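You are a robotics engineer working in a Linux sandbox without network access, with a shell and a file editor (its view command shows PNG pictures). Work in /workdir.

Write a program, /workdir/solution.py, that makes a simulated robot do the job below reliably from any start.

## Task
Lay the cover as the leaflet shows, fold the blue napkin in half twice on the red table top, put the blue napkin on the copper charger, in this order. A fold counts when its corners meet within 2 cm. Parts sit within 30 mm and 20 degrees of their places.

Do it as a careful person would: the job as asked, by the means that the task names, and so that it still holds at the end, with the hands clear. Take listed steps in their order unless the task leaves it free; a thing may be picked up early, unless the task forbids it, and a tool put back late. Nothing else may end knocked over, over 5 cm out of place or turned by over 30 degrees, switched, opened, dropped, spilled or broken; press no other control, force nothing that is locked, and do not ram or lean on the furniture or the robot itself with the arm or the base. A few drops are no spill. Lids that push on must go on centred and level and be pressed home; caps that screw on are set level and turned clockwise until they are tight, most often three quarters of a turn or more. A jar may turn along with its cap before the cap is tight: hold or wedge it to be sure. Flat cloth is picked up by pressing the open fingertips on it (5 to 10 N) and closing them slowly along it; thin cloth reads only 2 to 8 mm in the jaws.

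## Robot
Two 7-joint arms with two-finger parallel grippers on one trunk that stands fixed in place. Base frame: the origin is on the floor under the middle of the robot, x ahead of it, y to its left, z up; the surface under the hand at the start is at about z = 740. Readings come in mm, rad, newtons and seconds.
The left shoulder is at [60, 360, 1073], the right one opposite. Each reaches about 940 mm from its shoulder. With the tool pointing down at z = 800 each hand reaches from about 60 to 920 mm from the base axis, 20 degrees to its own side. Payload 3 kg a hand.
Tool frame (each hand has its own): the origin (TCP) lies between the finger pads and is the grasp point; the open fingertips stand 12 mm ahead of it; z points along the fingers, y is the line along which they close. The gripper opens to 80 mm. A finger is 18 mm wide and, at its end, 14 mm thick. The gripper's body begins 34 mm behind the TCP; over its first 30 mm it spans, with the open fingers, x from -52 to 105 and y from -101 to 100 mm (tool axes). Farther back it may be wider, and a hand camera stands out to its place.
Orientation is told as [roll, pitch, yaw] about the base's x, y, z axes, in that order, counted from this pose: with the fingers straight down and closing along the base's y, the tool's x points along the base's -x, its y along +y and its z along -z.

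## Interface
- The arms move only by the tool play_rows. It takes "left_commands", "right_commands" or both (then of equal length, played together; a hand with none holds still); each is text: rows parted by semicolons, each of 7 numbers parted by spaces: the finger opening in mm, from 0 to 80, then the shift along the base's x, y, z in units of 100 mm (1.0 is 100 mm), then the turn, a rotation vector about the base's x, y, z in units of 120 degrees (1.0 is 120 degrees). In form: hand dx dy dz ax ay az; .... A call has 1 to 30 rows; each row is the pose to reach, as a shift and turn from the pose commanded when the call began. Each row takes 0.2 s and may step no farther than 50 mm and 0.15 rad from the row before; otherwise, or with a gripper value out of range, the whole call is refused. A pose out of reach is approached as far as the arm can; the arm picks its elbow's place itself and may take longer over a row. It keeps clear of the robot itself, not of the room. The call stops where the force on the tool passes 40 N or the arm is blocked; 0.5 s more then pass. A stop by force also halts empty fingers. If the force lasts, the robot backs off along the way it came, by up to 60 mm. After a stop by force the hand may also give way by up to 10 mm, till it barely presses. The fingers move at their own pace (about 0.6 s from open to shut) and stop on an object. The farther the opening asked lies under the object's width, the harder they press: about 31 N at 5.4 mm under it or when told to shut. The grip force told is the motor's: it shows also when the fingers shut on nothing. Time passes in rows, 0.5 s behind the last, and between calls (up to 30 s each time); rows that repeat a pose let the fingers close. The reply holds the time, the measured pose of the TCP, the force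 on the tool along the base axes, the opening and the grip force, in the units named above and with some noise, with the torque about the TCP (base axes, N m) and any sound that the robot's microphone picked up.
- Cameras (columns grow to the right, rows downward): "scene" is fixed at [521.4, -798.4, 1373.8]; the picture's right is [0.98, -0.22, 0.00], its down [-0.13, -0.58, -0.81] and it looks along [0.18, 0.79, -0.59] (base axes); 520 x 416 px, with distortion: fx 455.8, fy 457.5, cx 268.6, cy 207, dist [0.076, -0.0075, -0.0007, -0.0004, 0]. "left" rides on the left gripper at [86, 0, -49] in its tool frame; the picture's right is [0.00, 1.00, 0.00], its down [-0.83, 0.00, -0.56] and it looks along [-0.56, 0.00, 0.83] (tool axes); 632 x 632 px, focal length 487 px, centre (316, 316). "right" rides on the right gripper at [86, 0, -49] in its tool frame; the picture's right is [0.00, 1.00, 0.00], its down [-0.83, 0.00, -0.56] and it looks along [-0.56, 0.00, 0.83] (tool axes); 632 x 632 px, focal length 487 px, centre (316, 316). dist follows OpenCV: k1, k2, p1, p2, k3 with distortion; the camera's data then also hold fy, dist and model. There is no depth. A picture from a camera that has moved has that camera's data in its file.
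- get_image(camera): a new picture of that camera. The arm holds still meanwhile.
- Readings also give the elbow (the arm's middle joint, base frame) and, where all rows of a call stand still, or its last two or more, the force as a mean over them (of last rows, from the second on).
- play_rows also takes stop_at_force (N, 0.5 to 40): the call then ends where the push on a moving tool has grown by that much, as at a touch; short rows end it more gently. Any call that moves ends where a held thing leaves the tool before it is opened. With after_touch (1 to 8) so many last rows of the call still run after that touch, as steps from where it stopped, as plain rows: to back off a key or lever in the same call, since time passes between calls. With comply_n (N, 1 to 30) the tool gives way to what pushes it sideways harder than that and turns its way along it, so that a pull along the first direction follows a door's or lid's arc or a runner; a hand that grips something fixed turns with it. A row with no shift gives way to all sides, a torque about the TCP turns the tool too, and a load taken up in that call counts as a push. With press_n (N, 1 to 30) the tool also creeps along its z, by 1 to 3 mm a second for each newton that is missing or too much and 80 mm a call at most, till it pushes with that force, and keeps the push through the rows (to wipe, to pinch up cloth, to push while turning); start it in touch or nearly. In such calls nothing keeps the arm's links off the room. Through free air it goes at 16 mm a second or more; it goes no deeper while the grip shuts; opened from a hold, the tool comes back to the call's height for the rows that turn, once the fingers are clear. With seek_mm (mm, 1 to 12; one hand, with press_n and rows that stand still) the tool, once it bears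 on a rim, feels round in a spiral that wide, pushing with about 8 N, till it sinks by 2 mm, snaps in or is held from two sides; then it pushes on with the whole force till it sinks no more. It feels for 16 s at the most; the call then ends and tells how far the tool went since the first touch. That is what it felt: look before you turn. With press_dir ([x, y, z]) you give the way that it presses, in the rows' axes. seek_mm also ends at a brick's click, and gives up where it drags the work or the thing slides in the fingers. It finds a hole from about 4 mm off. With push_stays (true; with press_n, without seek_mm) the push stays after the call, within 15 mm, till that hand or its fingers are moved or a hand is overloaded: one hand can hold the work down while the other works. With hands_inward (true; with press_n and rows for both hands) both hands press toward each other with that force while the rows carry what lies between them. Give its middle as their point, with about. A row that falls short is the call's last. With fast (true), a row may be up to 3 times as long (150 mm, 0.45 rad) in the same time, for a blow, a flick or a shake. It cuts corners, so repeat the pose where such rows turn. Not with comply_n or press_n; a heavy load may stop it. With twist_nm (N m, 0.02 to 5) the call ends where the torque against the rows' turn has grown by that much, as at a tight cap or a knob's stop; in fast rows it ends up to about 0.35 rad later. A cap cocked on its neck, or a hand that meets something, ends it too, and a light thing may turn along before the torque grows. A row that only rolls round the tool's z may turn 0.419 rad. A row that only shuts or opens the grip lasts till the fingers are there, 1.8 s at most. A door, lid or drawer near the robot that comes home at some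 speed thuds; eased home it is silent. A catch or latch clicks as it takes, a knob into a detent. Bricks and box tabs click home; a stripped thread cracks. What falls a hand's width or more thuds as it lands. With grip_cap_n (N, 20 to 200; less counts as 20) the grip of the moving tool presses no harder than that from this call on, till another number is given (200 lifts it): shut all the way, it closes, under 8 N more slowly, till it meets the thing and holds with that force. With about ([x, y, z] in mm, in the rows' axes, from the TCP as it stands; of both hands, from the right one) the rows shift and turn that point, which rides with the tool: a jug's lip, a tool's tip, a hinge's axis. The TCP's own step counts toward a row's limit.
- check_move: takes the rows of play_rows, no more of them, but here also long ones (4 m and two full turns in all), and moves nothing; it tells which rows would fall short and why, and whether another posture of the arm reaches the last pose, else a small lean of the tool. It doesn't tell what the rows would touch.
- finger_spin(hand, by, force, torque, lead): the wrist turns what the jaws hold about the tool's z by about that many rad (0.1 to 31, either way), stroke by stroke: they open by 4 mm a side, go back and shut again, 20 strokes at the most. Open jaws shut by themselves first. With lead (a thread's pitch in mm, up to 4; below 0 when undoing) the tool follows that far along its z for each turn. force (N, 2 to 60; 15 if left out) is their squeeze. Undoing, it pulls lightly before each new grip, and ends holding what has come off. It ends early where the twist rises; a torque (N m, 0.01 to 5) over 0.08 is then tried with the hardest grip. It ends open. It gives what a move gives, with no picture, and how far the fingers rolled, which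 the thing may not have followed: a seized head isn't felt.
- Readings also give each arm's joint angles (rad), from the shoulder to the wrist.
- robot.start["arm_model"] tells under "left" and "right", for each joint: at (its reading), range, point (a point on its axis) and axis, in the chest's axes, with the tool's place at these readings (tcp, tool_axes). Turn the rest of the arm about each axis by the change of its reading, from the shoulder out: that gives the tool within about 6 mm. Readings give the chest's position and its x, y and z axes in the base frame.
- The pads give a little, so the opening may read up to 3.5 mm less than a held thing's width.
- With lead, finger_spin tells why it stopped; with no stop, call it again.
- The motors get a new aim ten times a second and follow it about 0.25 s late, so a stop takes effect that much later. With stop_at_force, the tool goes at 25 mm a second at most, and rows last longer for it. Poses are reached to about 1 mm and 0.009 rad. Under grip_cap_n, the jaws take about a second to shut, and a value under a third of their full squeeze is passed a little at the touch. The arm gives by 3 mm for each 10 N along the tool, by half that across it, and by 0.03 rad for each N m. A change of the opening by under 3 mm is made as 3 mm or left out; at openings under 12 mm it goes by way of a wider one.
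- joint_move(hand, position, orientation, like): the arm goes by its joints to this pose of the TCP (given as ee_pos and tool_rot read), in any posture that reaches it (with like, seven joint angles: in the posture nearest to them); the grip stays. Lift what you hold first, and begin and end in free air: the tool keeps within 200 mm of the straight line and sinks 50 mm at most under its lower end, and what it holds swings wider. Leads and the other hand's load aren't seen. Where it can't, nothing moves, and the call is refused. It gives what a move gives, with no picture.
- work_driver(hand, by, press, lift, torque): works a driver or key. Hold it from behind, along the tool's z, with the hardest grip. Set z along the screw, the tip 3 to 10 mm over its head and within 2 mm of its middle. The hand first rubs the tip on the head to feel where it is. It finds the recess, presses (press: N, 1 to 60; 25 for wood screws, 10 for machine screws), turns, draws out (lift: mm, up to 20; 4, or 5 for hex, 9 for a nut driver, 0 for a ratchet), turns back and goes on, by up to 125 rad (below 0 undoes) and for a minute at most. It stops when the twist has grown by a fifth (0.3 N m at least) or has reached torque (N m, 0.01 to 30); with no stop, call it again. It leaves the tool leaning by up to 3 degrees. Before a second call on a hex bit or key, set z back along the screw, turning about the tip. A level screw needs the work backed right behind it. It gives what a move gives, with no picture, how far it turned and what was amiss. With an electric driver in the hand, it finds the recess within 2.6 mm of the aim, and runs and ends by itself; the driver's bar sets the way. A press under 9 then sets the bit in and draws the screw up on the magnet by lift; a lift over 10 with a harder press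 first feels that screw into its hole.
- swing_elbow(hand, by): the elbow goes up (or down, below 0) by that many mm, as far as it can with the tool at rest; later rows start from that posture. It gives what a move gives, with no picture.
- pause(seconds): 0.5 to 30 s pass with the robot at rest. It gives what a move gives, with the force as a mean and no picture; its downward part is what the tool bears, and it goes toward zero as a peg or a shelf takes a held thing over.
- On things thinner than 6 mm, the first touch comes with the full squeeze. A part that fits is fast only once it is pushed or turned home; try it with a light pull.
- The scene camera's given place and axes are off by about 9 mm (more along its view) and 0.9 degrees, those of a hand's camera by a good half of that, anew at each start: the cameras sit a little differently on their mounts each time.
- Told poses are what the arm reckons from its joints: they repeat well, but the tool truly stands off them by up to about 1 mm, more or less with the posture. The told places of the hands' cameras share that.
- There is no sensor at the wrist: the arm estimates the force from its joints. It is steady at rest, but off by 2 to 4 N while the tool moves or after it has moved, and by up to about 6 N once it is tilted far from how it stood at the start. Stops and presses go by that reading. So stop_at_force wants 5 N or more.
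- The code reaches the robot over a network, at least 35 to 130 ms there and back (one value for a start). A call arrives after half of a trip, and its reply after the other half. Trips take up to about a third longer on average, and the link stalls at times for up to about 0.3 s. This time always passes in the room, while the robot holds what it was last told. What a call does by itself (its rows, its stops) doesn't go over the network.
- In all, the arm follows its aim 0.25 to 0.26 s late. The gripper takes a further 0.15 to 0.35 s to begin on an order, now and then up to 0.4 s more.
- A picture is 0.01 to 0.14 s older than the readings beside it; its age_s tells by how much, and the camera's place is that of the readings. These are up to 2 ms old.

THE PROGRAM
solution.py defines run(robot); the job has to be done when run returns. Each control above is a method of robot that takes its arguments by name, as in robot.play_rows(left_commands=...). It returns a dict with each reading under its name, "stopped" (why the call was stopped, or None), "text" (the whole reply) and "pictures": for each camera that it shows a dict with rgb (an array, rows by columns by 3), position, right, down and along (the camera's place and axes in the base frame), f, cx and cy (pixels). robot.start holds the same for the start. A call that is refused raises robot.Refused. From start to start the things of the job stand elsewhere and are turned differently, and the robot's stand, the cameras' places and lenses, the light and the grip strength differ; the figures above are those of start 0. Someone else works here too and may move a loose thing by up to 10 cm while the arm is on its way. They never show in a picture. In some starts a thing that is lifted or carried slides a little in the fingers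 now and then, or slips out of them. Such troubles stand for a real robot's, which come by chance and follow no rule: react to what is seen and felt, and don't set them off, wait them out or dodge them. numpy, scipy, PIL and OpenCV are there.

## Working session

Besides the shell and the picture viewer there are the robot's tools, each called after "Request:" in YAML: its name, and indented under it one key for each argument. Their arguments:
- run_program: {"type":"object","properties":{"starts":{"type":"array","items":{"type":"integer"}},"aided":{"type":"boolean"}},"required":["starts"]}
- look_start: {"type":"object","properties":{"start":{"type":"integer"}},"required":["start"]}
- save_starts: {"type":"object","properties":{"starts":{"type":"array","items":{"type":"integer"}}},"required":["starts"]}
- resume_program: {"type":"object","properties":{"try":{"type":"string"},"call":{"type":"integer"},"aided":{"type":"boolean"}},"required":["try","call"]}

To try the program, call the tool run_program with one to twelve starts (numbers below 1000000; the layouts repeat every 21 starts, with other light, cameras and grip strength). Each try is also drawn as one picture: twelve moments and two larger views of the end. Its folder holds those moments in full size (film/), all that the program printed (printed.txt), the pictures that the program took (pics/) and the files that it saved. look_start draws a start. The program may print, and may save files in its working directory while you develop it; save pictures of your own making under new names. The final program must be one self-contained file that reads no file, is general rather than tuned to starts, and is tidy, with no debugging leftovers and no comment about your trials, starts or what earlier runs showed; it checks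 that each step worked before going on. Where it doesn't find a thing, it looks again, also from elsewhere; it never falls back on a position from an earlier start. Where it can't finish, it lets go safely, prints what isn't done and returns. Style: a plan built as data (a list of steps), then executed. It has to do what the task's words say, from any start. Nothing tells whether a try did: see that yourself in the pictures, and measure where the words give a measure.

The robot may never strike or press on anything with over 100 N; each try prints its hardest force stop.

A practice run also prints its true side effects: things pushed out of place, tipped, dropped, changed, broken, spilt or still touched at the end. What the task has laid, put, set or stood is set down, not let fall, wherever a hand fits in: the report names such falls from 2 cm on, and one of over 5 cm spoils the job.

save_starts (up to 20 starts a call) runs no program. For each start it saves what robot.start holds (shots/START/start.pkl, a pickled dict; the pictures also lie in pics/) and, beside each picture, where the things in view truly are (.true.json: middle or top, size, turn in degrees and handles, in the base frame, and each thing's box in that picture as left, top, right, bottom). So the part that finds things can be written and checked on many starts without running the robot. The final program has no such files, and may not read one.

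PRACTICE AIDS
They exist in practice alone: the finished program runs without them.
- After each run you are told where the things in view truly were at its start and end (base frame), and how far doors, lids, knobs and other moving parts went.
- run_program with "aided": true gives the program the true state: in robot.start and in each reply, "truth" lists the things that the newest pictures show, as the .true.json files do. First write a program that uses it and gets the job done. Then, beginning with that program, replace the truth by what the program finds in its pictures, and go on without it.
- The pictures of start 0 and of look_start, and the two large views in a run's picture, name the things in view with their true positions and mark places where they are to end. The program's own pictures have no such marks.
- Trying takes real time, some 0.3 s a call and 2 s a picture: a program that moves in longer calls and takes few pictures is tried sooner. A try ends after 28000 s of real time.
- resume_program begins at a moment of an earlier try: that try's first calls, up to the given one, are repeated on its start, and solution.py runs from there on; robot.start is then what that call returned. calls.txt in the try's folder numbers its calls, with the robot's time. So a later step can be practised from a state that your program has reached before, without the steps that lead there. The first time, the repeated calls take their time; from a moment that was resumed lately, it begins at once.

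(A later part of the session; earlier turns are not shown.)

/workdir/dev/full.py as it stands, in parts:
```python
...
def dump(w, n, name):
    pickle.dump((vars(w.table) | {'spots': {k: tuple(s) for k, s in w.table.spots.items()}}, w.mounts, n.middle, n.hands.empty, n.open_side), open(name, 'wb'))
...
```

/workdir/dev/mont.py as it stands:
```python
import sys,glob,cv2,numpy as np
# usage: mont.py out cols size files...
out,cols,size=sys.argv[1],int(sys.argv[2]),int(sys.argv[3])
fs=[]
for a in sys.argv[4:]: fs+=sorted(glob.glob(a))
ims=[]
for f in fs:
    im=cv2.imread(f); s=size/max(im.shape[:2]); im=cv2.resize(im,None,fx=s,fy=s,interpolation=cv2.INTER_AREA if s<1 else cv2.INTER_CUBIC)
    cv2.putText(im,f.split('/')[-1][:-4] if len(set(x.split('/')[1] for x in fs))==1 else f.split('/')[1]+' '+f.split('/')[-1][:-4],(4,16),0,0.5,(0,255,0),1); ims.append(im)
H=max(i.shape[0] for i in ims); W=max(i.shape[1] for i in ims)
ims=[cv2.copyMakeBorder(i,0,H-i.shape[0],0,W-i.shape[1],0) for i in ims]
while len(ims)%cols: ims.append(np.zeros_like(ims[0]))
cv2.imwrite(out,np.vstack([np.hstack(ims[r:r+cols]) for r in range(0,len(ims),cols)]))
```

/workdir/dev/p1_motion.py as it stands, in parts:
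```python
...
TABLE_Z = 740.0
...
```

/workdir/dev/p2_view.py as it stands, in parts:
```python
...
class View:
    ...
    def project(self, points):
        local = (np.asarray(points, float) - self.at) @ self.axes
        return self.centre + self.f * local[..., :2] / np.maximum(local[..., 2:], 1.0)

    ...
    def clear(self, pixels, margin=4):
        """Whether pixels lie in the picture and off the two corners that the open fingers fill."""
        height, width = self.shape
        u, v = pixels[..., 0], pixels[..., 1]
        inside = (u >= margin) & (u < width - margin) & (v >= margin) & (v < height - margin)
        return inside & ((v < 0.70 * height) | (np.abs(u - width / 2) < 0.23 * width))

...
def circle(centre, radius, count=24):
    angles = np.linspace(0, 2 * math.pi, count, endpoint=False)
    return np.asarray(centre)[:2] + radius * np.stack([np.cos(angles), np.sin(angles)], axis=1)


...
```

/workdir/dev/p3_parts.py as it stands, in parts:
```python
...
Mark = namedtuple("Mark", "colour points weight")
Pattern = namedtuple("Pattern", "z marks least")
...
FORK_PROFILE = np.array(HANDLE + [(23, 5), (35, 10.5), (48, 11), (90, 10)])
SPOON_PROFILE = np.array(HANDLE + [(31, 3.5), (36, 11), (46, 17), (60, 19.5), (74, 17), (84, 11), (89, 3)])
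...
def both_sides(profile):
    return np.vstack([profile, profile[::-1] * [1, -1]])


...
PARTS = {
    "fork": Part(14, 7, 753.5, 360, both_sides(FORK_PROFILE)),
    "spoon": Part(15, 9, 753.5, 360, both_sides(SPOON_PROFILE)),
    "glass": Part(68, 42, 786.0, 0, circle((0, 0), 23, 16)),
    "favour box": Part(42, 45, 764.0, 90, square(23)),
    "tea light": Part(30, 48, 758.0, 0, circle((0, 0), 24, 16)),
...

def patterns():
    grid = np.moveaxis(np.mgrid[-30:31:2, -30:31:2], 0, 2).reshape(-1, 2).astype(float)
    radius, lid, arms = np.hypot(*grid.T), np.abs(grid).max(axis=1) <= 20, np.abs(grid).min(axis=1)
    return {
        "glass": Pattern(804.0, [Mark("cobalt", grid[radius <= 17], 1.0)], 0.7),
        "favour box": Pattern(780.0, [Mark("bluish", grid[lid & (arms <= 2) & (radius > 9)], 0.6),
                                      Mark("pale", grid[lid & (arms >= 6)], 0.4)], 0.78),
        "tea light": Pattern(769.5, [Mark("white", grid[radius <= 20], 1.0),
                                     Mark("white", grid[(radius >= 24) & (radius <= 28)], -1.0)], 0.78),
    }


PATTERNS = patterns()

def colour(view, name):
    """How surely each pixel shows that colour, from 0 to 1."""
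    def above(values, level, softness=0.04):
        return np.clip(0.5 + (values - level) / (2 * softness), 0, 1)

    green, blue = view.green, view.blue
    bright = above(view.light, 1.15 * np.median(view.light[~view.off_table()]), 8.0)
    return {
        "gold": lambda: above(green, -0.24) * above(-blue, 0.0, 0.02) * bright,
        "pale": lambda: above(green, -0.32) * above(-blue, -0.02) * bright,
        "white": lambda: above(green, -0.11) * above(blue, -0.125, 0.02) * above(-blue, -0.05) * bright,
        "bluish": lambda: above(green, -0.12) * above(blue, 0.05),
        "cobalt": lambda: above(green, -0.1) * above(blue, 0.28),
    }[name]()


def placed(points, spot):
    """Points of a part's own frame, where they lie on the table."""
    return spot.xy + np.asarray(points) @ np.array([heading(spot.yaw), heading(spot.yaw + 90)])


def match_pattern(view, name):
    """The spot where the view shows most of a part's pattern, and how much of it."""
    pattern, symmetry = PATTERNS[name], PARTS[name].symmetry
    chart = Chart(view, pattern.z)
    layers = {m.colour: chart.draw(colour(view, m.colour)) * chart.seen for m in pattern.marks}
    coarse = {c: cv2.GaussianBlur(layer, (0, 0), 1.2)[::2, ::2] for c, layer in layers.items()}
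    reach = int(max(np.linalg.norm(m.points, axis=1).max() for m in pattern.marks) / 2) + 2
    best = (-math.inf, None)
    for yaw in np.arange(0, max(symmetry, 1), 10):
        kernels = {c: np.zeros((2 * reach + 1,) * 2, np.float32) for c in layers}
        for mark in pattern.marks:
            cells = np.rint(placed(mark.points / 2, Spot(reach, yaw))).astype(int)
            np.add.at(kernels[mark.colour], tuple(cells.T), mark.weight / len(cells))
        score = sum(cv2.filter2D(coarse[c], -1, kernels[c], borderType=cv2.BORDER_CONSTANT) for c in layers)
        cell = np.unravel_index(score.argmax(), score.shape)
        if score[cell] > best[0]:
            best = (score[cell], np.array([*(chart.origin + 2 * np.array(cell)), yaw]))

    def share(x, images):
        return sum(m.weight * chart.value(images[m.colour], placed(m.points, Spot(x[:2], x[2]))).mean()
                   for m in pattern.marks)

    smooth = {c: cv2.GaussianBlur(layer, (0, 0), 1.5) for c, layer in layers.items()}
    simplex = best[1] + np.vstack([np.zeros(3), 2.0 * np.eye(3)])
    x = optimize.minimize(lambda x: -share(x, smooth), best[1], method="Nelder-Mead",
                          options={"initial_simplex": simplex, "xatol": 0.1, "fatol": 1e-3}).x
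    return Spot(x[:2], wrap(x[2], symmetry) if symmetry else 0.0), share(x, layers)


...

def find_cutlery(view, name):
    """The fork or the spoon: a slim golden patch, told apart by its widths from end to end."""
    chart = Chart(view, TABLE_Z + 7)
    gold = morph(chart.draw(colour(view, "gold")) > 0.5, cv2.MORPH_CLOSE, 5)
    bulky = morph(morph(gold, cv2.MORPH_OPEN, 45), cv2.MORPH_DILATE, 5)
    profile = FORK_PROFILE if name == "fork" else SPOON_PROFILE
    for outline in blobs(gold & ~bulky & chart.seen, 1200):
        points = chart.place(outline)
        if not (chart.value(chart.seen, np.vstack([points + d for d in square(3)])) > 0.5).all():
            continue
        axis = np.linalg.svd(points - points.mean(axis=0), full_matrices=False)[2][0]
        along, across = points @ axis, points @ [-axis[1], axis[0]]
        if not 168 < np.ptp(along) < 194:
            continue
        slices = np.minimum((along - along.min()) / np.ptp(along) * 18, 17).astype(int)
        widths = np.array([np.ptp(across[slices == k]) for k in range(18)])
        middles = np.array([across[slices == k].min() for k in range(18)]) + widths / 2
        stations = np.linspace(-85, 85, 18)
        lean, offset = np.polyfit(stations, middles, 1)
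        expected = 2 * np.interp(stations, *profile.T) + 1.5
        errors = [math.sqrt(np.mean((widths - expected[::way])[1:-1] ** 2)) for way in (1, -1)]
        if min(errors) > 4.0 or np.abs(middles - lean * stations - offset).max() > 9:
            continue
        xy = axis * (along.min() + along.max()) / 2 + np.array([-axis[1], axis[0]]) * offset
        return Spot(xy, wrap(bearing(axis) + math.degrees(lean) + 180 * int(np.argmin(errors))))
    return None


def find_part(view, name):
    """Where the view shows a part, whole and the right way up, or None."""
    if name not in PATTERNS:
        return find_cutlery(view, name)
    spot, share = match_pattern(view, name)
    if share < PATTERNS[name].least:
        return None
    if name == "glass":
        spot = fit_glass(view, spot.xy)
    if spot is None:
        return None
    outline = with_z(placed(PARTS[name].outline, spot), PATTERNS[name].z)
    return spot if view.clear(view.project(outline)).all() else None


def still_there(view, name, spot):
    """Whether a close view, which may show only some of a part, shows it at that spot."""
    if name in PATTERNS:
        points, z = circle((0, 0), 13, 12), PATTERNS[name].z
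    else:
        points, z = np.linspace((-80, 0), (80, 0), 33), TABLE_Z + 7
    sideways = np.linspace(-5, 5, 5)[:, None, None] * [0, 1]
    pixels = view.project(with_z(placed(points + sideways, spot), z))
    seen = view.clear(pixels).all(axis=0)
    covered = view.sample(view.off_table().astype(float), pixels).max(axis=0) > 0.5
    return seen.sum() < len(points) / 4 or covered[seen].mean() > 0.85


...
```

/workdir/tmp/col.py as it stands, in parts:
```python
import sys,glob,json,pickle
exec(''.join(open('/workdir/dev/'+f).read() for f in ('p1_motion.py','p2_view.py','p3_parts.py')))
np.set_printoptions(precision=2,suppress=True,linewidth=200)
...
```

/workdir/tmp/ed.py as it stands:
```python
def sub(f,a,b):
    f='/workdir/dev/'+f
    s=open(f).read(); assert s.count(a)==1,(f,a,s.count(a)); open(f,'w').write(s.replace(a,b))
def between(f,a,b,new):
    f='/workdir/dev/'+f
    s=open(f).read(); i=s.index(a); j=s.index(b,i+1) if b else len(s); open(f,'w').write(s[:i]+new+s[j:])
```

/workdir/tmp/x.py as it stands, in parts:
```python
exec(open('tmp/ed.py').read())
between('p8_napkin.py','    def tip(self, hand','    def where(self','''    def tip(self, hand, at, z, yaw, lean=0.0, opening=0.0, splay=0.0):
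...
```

```bash
cd /workdir; for s in 6 12 17; do echo ---- $s; cut -c1-220 runs/063_start$s/log.txt | head -40; done; ls runs/063_start15/pics | wc -l; ls runs/063_start15; ls shots/0/pics; cat runs/063_start15/pics/106_*.json
```

```text
---- 6
== 0 look the table over  call 0 T 0
== 1 lay the fork  call 41 T 54
  58 fork left c80 [853, 334, -80]->[631, 14, 0] lift 85
   STOP 71.2 stopped in row 4 (left hand): the held thing left the tool; the commanded pose is now the measured one [] {'left': ([786, 238, 841, 5, 0, -56], [631, 14, 838, 0, 0, 0], [344, 310, 1226])}
moving the fork: the left hand did not get there (stopped in row 4 (left hand): the held thing left the tool; the commanded pose is now the measured one)
  78 fork left c77 [816, 299, -65]->[631, 14, 0] lift 85
== 2 lay the spoon  call 66 T 102
  106 spoon left c58 [772, 304, -80]->[630, 60, 0] lift 85
  138 spoon right c62 [635, 61, 1]->[632, -359, 0] lift 42
== 3 lay the glass  call 94 T 159
  163 glass right c83 [717, 154, 0]->[801, -309, 0] lift 70
== 4 lay the favour box  call 107 T 187
  189 favour box right c76 [821, -430, 43]->[810, -40, 0] lift 85
   STOP 199.3 stopped in row 4 (right hand): the held thing left the tool; the commanded pose is now the measured one [] {'right': ([820, -431, 829, 0, -10, 43], [821, -430, 849, 0, -10, 43], [348, -471, 1180])}
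moving the favour box: the right hand did not get there (stopped in row 4 (right hand): the held thing left the tool; the commanded pose is now the measured one)
  204 favour box right c76 [825, -434, -44]->[810, -40, 0] lift 85
== 5 lay the tea light  call 129 T 228
  236 tea light left c55 [797, 76, 0]->[710, 80, 0] lift 28
  276 tea light right c68 [711, 81, 0]->[846, -169, 0] lift 28
lay the tea light: the tea light is not to be seen
== 5 lay the tea light  call 226 T 398
== 6 spread the napkin  call 226 T 398
  look 403 [[33, 457], [21, 295], [183, 267], [231, 463]] size 180 181 turn -7 miss [20, 33, 8, 17] fill 0.93
    T 403  [[167, 474, 2], [220, 343, 1], [185, 274, 1], [53, 398, 1]] open 0.29 top 56 sides [137, 140, 78, 181] max 200
  corners left [([216, 339], 166, 97, [30, 40], 0.08), ([184, 273], 140, 80, [30, 75], 0.01), ([91, 272], 51, 102, [16, 75], 0.19), ([227, 419], 127, 65, [16, 22], 0.1), ([42, 314], 79, 74, [16, 40], 0.04)]
  corners left [([322, 373], -164, 92, [30, 75], 0.02), ([248, 443], 166, 99, [22, 22], 0.12), ([181, 242], 122, 85, [55, 55], 0.02)]
  pinch left True 1.5 0.0
  corners right [([179, 242], 119, 86, [75, 75], 0.02)]
  pinch right True 2.0 0.0
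  taut 295 [[100, 540], [100, 245]]
    T 466  [[84, 569, 17], [119, 524, 299], [100, 227, 322], [111, 261, 20]] open 0.07 top 339 sides [309, 287, 298, 304] max 458
  let go [[305, 533], [305, 252]] [1.3, 2.0]
    T 474 held [[12, 580, 2], [324, 520, 13], [306, 232, 36], [8, 252, 5]] open 0.92 top 53 sides [328, 317, 289, 300] max 456
  look 487 [[15, 578], [5, 250], [331, 234], [348, 555]] size 330 325 turn -3 miss [1, 6, 3, 20] fill 0.98
    T 487  [[12, 580, 2], [343, 540, 1], [331, 231, 1], [8, 252, 5]] open 0.96 top 20 sides [328, 333, 309, 323] max 472
== 7 check the cover before folding  call 277 T 487
check the cover before folding: the tea light is not to be seen
---- 12
== 0 look the table over  call 0 T 0
== 1 lay the fork  call 41 T 55
  60 fork left c270 [842, 215, -107]->[630, 14, 0] lift 110
   STOP 73.0 stopped in row 3 (left hand): the held thing left the tool; the commanded pose is now the measured one [] {'left': ([847, 233, 796, 7, 30, -135], [848, 232, 869, 7, 30, -135], [366, 298, 1168])}
moving the fork: the left hand did not get there (stopped in row 3 (left hand): the held thing left the tool; the commanded pose is now the measured one)
lay the fork: no way to bring the fork to its place
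== 1 lay the fork  call 54 T 84
lay the fork: no way to bring the fork to its place
== 1 lay the fork  call 54 T 84
lay the fork: no way to bring the fork to its place
== 1 lay the fork  call 54 T 84
lay the fork: no way to bring the fork to its place
---- 17
== 0 look the table over  call 0 T 0
== 1 lay the fork  call 39 T 59
  65 fork left c208 [883, 181, -104]->[650, 260, 0] lift 42
  92 fork left c57 [652, 258, -2]->[631, -86, 0] lift 70
== 2 lay the spoon  call 64 T 113
  117 spoon left c58 [759, 204, -92]->[630, -40, 0] lift 85
  150 spoon right c61 [632, -39, 0]->[629, -459, 0] lift 42
lay the spoon: the spoon is not to be seen
== 2 lay the spoon  call 140 T 240
lay the spoon: the spoon is not to be seen
== 2 lay the spoon  call 195 T 324
lay the spoon: the spoon is not to be seen
== 2 lay the spoon  call 251 T 412
lay the spoon: the spoon is not to be seen
262
calls.txt
film
film.png
log.txt
pics
printed.txt
s_0.pkl
s_134.pkl
s_196.pkl
s_258.pkl
s_43.pkl
s_56.pkl
solution.py
000_left.json
000_left.png
000_left.true.json
000_right.json
000_right.png
000_right.true.json
000_scene.json
000_scene.png
000_scene.true.json
{"position": [504.4, -273.5, 1021.5], "right": [-0.0988, 0.9951, -0.0038], "down": [0.9062, 0.0916, 0.4127], "along": [0.411, 0.0373, -0.9109], "f": 487.3, "cx": 316.0, "cy": 316.0, "age_s": 0.112}
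```

```bash
cd /workdir; ls runs/063_start15/pics | sed -n 60,90p | tr '\n' ' '; python3 dev/mont.py tmp/a.png 3 480 runs/063_start15/pics/106_*.png runs/063_start15/pics/108_*.png runs/063_start15/pics/110_*.png runs/063_start17/pics/105_*.png runs/063_start17/pics/107_*.png runs/063_start17/pics/109_*.png; cat runs/063_start17/printed.txt | tail -30 | cut -c1-250
```

```text
091_right.png 094_right.json 094_right.png 106_right.json 106_right.png 108_right.json 108_right.png 110_right.json 110_right.png 113_right.json 113_right.png 115_right.json 115_right.png 117_right.json 117_right.png 119_right.json 119_right.png 121_right.json 121_right.png 124_right.json 124_right.png 126_right.json 126_right.png 128_right.json 128_right.png 130_right.json 130_right.png 133_right.json 133_right.png 136_left.json 136_left.png UNDONE ['2@240 the spoon is not to be seen', '2@324 the spoon is not to be seen', '2@412 the spoon is not to be seen', '2@496 the spoon is not to be seen']
```

View /workdir/tmp/a.png

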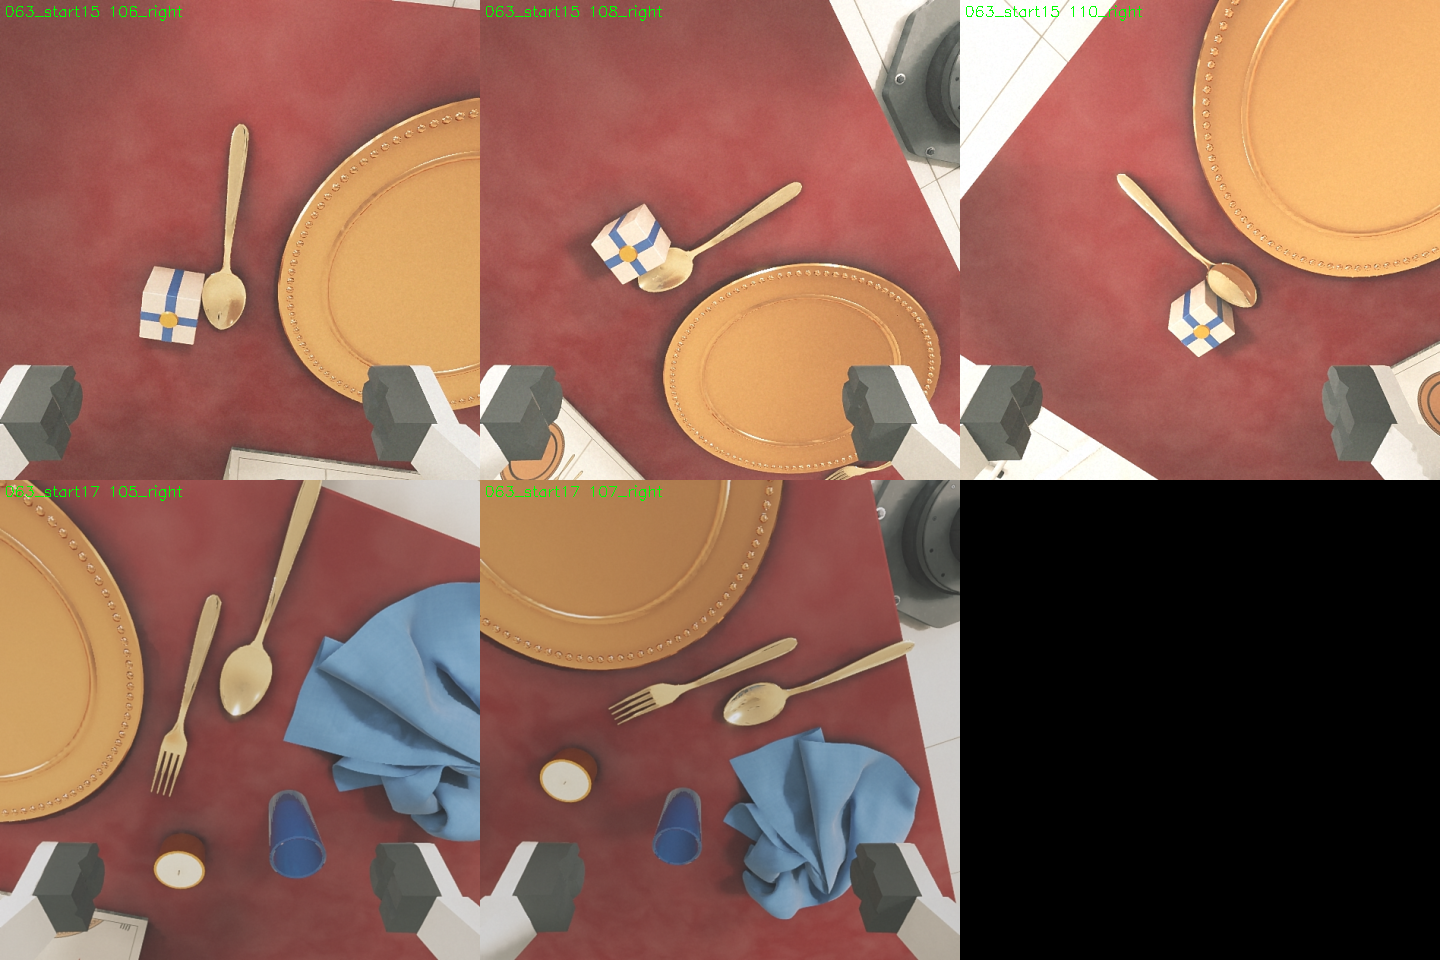

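```bash
cd /workdir; cp dev/p3_parts.py dev/p3_old.py; python3 - <<'E'
exec(open('tmp/ed.py').read())
between('p3_parts.py','def patterns():','PATTERNS = patterns()','''def cutlery_pattern(profile, bowl, least):
    """Gold just inside the outline and none just outside it. The bowl's flanks tell a spoon from a fork."""
    stations = np.arange(-87, 88, 3.0)
    half = np.interp(stations, *profile.T)
    inner = both_sides(np.column_stack([stations, np.maximum(half - 3.0, 0.0)]))
    outer = np.vstack([both_sides(np.column_stack([stations, half + 5.0])),
                       both_sides(np.array([(x, y) for x in (-94, 94) for y in (0.5, 1.5, 3, 4.5, 6)]))])
    flanks = both_sides(np.array([(x, 15.5) for x in range(52, 70, 2)]))
    return Pattern(TABLE_Z + 7, [Mark("gold", inner, 1.0 - max(bowl, 0.0)), Mark("gold", outer, -0.8),
                                 Mark("gold", flanks, bowl)], least)


def patterns():
    grid = np.moveaxis(np.mgrid[-30:31:2, -30:31:2], 0, 2).reshape(-1, 2).astype(float)
    radius, lid, arms = np.hypot(*grid.T), np.abs(grid).max(axis=1) <= 20, np.abs(grid).min(axis=1)
    return {
        "fork": cutlery_pattern(FORK_PROFILE, -0.35, 0.55),
        "spoon": cutlery_pattern(SPOON_PROFILE, 0.3, 0.62),
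        "glass": Pattern(804.0, [Mark("cobalt", grid[radius <= 17], 1.0)], 0.7),
        "favour box": Pattern(780.0, [Mark("bluish", grid[lid & (arms <= 2) & (radius > 9)], 0.6),
                                      Mark("pale", grid[lid & (arms >= 6)], 0.4)], 0.78),
        "tea light": Pattern(769.5, [Mark("white", grid[radius <= 20], 1.0),
                                     Mark("white", grid[(radius >= 25.5) & (radius <= 29)], -1.0)], 0.78),
    }


''')
sub('p3_parts.py','''"white": lambda: above(green, -0.11) * above(blue, -0.125, 0.02) * above(-blue, -0.05) * bright,''','''"white": lambda: above(green, -0.15) * above(blue, -0.22, 0.02) * above(-blue, -0.07) * bright,''')
sub('p3_parts.py','np.arange(0, max(symmetry, 1), 10)','np.arange(0, max(symmetry, 1), 10 if symmetry < 360 else 5)')
between('p3_parts.py','def find_cutlery','def find_part','')
sub('p3_parts.py','''    if name not in PATTERNS:
        return find_cutlery(view, name)
''','')
sub('p3_parts.py','''    if name in PATTERNS:
        points, z = circle((0, 0), 13, 12), PATTERNS[name].z
    else:
        points, z = np.linspace((-80, 0), (80, 0), 33), TABLE_Z + 7
''','''    points = np.linspace((-80, 0), (80, 0), 33) if PARTS[name].symmetry == 360 else circle((0, 0), 13, 12)
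''')
sub('p3_parts.py','placed(points + sideways, spot), z))','placed(points + sideways, spot), PATTERNS[name].z))')
E
cat > tmp/cmp.py <<'E'
import sys,glob,json,pickle,time
from PIL import Image
def ns(f):
    d={}; exec(''.join(open('/workdir/dev/'+f).read() for f in ('p1_motion.py','p2_view.py',f)),d); return d
N,O=ns('p3_parts.py'),ns('p3_old.py')
import numpy as np
def load(f):
    j=json.load(open(f[:-4]+'.json')); j['rgb']=np.array(Image.open(f))[...,:3]; return N['View'](j)
if __name__=='__main__':
    files=[f for d in sys.argv[2:] for f in sorted(glob.glob(d+'/pics/*.png')) if 'scene' not in f][::int(sys.argv[1])]
    out=[]
    for f in files:
        v=load(f)
        for n in ('fork','spoon','tea light'):
            t=time.time(); s,sh=N['match_pattern'](v,n); t=time.time()-t
            ok=v.clear(v.project(N['with_z'](N['placed'](N['PARTS'][n].outline,s),N['PATTERNS'][n].z))).all()
            o=O['find_part'](v,n)
            out.append((f,n,tuple(s),sh,ok,o and tuple(o),t))
    pickle.dump(out,open('tmp/cmp_%s.pkl'%sys.argv[2].split('/')[-1],'wb'))
E
export OMP_NUM_THREADS=1; time (python3 tmp/cmp.py 3 runs/060_start{0,1,2,3,4,5,7,14} & python3 tmp/cmp.py 4 runs/063_start{6,8,9,10,12,15,16,17}; wait)
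cat > tmp/cmp2.py <<'E'
import pickle,glob,numpy as np
np.set_printoptions(precision=2,suppress=True,linewidth=200)
out=sum((pickle.load(open(f,'rb')) for f in glob.glob('tmp/cmp_*.pkl')),[])
for n in ('fork','spoon','tea light'):
    R=[r for r in out if r[1]==n]
    B=[r for r in R if r[5]]
    d=np.array([[np.linalg.norm(r[2][0]-r[5][0]),abs((r[2][1]-r[5][1]+180)%360-180),r[3]] for r in B])
    print(n,len(R),len(B),'t',np.mean([r[6] for r in R])); print(np.percentile(d,[0,5,50,95,100],axis=0).T)
    for r,e in zip(B,d):
        if e[0]>4 or e[1]>3 or e[2]<.62: print('  dis',r[0],e,r[4])
    M=sorted([r for r in R if not r[5] and r[4]],key=lambda r:-r[3])
    print('  new',[(r[0][5:].replace('/pics/',':')[:-4],round(float(r[3]),2)) for r in M if r[3]>.42])
E
python3 tmp/cmp2.py
```

```text
fork 380 101 t 0.2524180669533579
[[  0.09   0.21   0.65  90.05 376.78]
 [  0.     0.02   0.17  15.01 178.72]
 [  0.6    0.64   0.88   0.93   0.95]]
  dis runs/060_start0/pics/000_left.png [ 90.05 177.6    0.64] True
  dis runs/060_start1/pics/000_left.png [104.63 162.68   0.6 ] True
  dis runs/060_start2/pics/000_left.png [111.43 167.52   0.62] True
  dis runs/060_start4/pics/000_left.png [376.78  15.01   0.68] False
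  dis runs/060_start5/pics/000_left.png [ 91.61 167.82   0.62] True
  dis runs/063_start6/pics/000_left.png [ 82.08 178.72   0.6 ] True
  dis runs/063_start10/pics/000_left.png [111.38  11.5    0.64] True
  new [('060_start3:326_left', 0.91), ('060_start3:311_left', 0.91), ('060_start3:356_left', 0.91), ('060_start3:341_left', 0.91), ('063_start10:193_left', 0.88), ('060_start5:132_right', 0.88), ('060_start1:172_right', 0.87), ('063_start15:126_right', 0.86), ('063_start15:312_right', 0.7), ('060_start4:104_right', 0.69), ('060_start7:305_left', 0.69), ('060_start0:069_left', 0.68), ('060_start7:082_left', 0.67), ('063_start17:253_right', 0.65), ('063_start15:117_right', 0.65), ('063_start15:184_right', 0.65), ('063_start15:108_right', 0.65), ('060_start5:100_left', 0.64), ('063_start12:049_left', 0.64), ('063_start6:330_right', 0.64), ('063_start6:204_right', 0.64), ('063_start6:049_left', 0.63), ('063_start17:043_right', 0.63), ('063_start6:115_right', 0.63), ('063_start6:215_right', 0.63), ('063_start16:100_right', 0.63), ('060_start14:085_left', 0.63), ('063_start15:325_right', 0.62), ('063_start8:095_left', 0.62), ('060_start2:069_left', 0.62), ('060_start14:103_right', 0.62), ('060_start1:069_left', 0.61), ('063_start6:351_right', 0.61), ('063_start16:040_right', 0.61), ('063_start6:341_right', 0.61), ('063_start6:364_right', 0.61), ('060_start3:090_left', 0.6), ('063_start9:229_right', 0.6), ('063_start9:100_right', 0.59), ('063_start9:296_left', 0.59), ('060_start3:300_left', 0.59), ('060_start4:086_left', 0.58), ('063_start8:334_right', 0.57), ('063_start10:170_right', 0.57), ('060_start5:171_left', 0.57), ('063_start9:000_right', 0.57), ('063_start10:093_left', 0.56), ('060_start5:004_right', 0.53), ('060_start7:049_left', 0.52), ('063_start17:195_right', 0.52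), ('063_start12:007_right', 0.51), ('063_start6:157_right', 0.51), ('063_start10:261_left', 0.5), ('060_start3:045_right', 0.49), ('063_start9:040_right', 0.49), ('060_start14:001_right', 0.49), ('060_start5:027_left', 0.49), ('063_start15:196_left', 0.48), ('063_start16:244_left', 0.47), ('063_start10:278_left', 0.47), ('060_start2:284_right', 0.46), ('060_start1:119_right', 0.46), ('060_start0:133_right', 0.45), ('060_start0:289_left', 0.44), ('060_start7:131_right', 0.43), ('063_start8:321_right', 0.42), ('060_start0:326_left', 0.42)]
spoon 380 48 t 0.25107565741789967
[[0.11 0.36 1.15 3.16 3.66]
 [0.01 0.03 0.17 0.49 0.65]
 [0.8  0.84 0.97 1.   1.  ]]
  new [('063_start12:049_left', 0.99), ('063_start15:035_left', 0.98), ('063_start15:117_right', 0.92), ('063_start17:311_right', 0.92), ('060_start3:090_left', 0.91), ('063_start15:184_right', 0.91), ('063_start15:108_right', 0.91), ('063_start10:093_left', 0.88), ('063_start8:115_right', 0.84), ('060_start3:107_right', 0.84), ('063_start15:126_right', 0.72), ('060_start0:375_left', 0.72), ('060_start0:360_left', 0.71), ('060_start7:241_left', 0.71), ('060_start7:284_left', 0.71), ('063_start8:233_right', 0.71), ('060_start0:235_left', 0.71), ('060_start0:345_left', 0.71), ('060_start0:390_left', 0.71), ('060_start5:203_left', 0.71), ('060_start7:317_left', 0.71), ('060_start2:366_left', 0.71), ('063_start8:184_left', 0.71), ('060_start7:180_left', 0.71), ('060_start2:275_left', 0.71), ('060_start3:236_left', 0.71), ('063_start8:205_left', 0.71), ('060_start2:396_left', 0.71), ('060_start2:351_left', 0.7), ('063_start10:243_left', 0.7), ('063_start9:280_left', 0.7), ('063_start10:193_left', 0.7), ('063_start15:312_right', 0.7), ('060_start3:197_right', 0.7), ('060_start5:084_left', 0.69), ('060_start4:273_left', 0.69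), ('060_start2:169_left', 0.69), ('060_start3:279_left', 0.69), ('063_start17:126_right', 0.69), ('060_start4:233_left', 0.69), ('063_start17:177_right', 0.69), ('063_start15:249_left', 0.68), ('063_start15:136_left', 0.67), ('060_start4:242_left', 0.67), ('060_start7:271_left', 0.66), ('063_start6:227_left', 0.65), ('060_start4:286_left', 0.64), ('060_start3:266_left', 0.63), ('063_start15:337_left', 0.63), ('063_start6:240_left', 0.62), ('060_start7:305_left', 0.62), ('060_start2:020_left', 0.62), ('063_start8:273_left', 0.61), ('060_start5:027_left', 0.61), ('063_start16:273_left', 0.61), ('063_start6:204_right', 0.61), ('060_start2:381_left', 0.61), ('060_start1:246_left', 0.6), ('063_start17:022_left', 0.6), ('060_start5:263_left', 0.6), ('060_start5:293_left', 0.6), ('060_start5:308_left', 0.6), ('060_start1:231_left', 0.6), ('063_start6:330_right', 0.59), ('060_start4:396_left', 0.59), ('060_start5:278_left', 0.59), ('060_start4:366_left', 0.59), ('063_start16:196_right', 0.59), ('060_start5:223_right', 0.59), ('060_start1:216_left', 0.58), ('060_start1:152_left', 0.58), ('060_start4:321_left', 0.58), ('063_start17:195_right', 0.57), ('060_start2:246_right', 0.57), ('060_start0:251_left', 0.56), ('063_start10:278_left', 0.56), ('063_start9:250_left', 0.56), ('060_start0:289_left', 0.55), ('063_start9:000_right', 0.55), ('063_start10:170_right', 0.55), ('063_start16:130_right', 0.54), ('063_start16:040_right', 0.54), ('063_start16:244_left', 0.54), ('060_start1:135_right', 0.54), ('060_start0:326_left', 0.54), ('060_start3:022_left', 0.54), ('063_start17:043_right', 0.54), ('063_start6:384_left', 0.53), ('063_start12:027_left', 0.53), ('060_start7:164_right', 0.53), ('060_start3:007_right', 0.52), ('063_start8:159_left', 0.52), ('060_start1:172_right', 0.51), ('060_start4:020_left',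 0.51), ('060_start1:020_left', 0.51), ('060_start14:001_right', 0.51), ('063_start16:020_left', 0.51), ('063_start15:229_left', 0.5), ('060_start2:136_left', 0.5), ('063_start17:332_left', 0.5), ('063_start6:176_right', 0.49), ('060_start3:045_right', 0.49), ('060_start5:147_right', 0.48), ('060_start7:131_right', 0.47), ('063_start16:109_right', 0.47), ('060_start4:120_right', 0.46), ('060_start0:118_right', 0.43)]
tea light 380 72 t 0.030248845250982988
[[0.   0.   0.04 1.02 2.  ]
 [0.   0.   0.   0.   0.  ]
 [0.87 0.96 1.   1.   1.  ]]
  new [('063_start10:117_left', 1.0), ('063_start6:157_right', 1.0), ('063_start6:322_right', 1.0), ('060_start5:165_left', 1.0), ('063_start6:204_right', 1.0), ('063_start10:170_right', 1.0), ('063_start6:176_right', 1.0), ('063_start6:330_right', 1.0), ('063_start6:215_right', 1.0), ('060_start0:087_right', 1.0), ('063_start6:341_right', 1.0), ('060_start4:120_right', 0.92), ('060_start2:011_right', 0.8), ('060_start2:020_left', 0.74), ('060_start3:266_left', 0.73), ('063_start8:303_right', 0.71), ('060_start3:090_left', 0.7), ('063_start16:000_right', 0.7), ('063_start16:273_left', 0.68), ('063_start8:001_right', 0.67), ('060_start5:042_right', 0.65), ('063_start17:253_right', 0.65), ('060_start0:307_right', 0.64), ('060_start0:020_left', 0.64), ('060_start5:147_right', 0.64), ('060_start7:271_left', 0.63), ('060_start5:020_left', 0.61), ('060_start7:284_left', 0.6), ('063_start17:195_right', 0.6), ('060_start14:040_right', 0.6), ('060_start4:020_left', 0.59), ('060_start1:152_left', 0.58), ('060_start4:043_right', 0.57), ('060_start0:273_right', 0.57), ('063_start15:184_right', 0.56), ('063_start6:007_right', 0.56), ('060_start1:042_right', 0.56), ('063_start15:117_right', 0.56), ('060_start4:273_left', 0.55), ('063_start9:020_left',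 0.53), ('063_start16:100_right', 0.52), ('060_start3:000_right', 0.52), ('060_start2:323_right', 0.51), ('060_start3:045_right', 0.51), ('063_start9:029_left', 0.51), ('060_start3:029_left', 0.51), ('063_start17:086_left', 0.51), ('063_start17:043_right', 0.51), ('063_start12:049_left', 0.51), ('063_start6:049_left', 0.51), ('063_start16:029_left', 0.51), ('063_start10:049_left', 0.51), ('060_start0:000_left', 0.5), ('063_start16:147_right', 0.49), ('063_start6:000_left', 0.46), ('060_start7:031_left', 0.43)]
real	2m20.954s
user	4m4.102s
sys	0m5.012s
```

```bash
cd /workdir; cat > tmp/show.py <<'E'
import sys; sys.path.insert(0,'tmp')
from cmp import *
import cv2
out=sum((pickle.load(open(f,'rb')) for f in glob.glob('tmp/cmp_*.pkl')),[])
tiles=[]
for a in sys.argv[1:]:
    n,k=a.split('=',1); n=n.replace('_',' '); run,p=k.split(':'); f='runs/%s/pics/%s.png'%(run,p)
    v=load(f); s,sh=N['match_pattern'](v,n)
    im=cv2.imread(f); px=v.project(N['with_z'](N['placed'](N['PARTS'][n].outline,s),N['PATTERNS'][n].z))
    cv2.polylines(im,[px.astype(np.int32)],True,(0,255,0),1); cv2.putText(im,'%s %.2f'%(a,sh),(5,20),0,.7,(255,255,0),2)
    tiles.append(cv2.resize(im,(400,400),interpolation=cv2.INTER_AREA))
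while len(tiles)%4: tiles.append(tiles[0]*0)
cv2.imwrite('tmp/a.png',np.vstack([np.hstack(tiles[i:i+4]) for i in range(0,len(tiles),4)]))
E
python3 tmp/show.py fork=060_start0:000_left fork=060_start4:000_left fork=063_start15:312_right fork=060_start7:305_left spoon=060_start0:375_left spoon=063_start15:126_right spoon=060_start7:241_left spoon=060_start3:107_right tea_light=060_start2:011_right tea_light=060_start2:020_left tea_light=060_start4:120_right fork=060_start0:069_left
```

```text
(no output)
```

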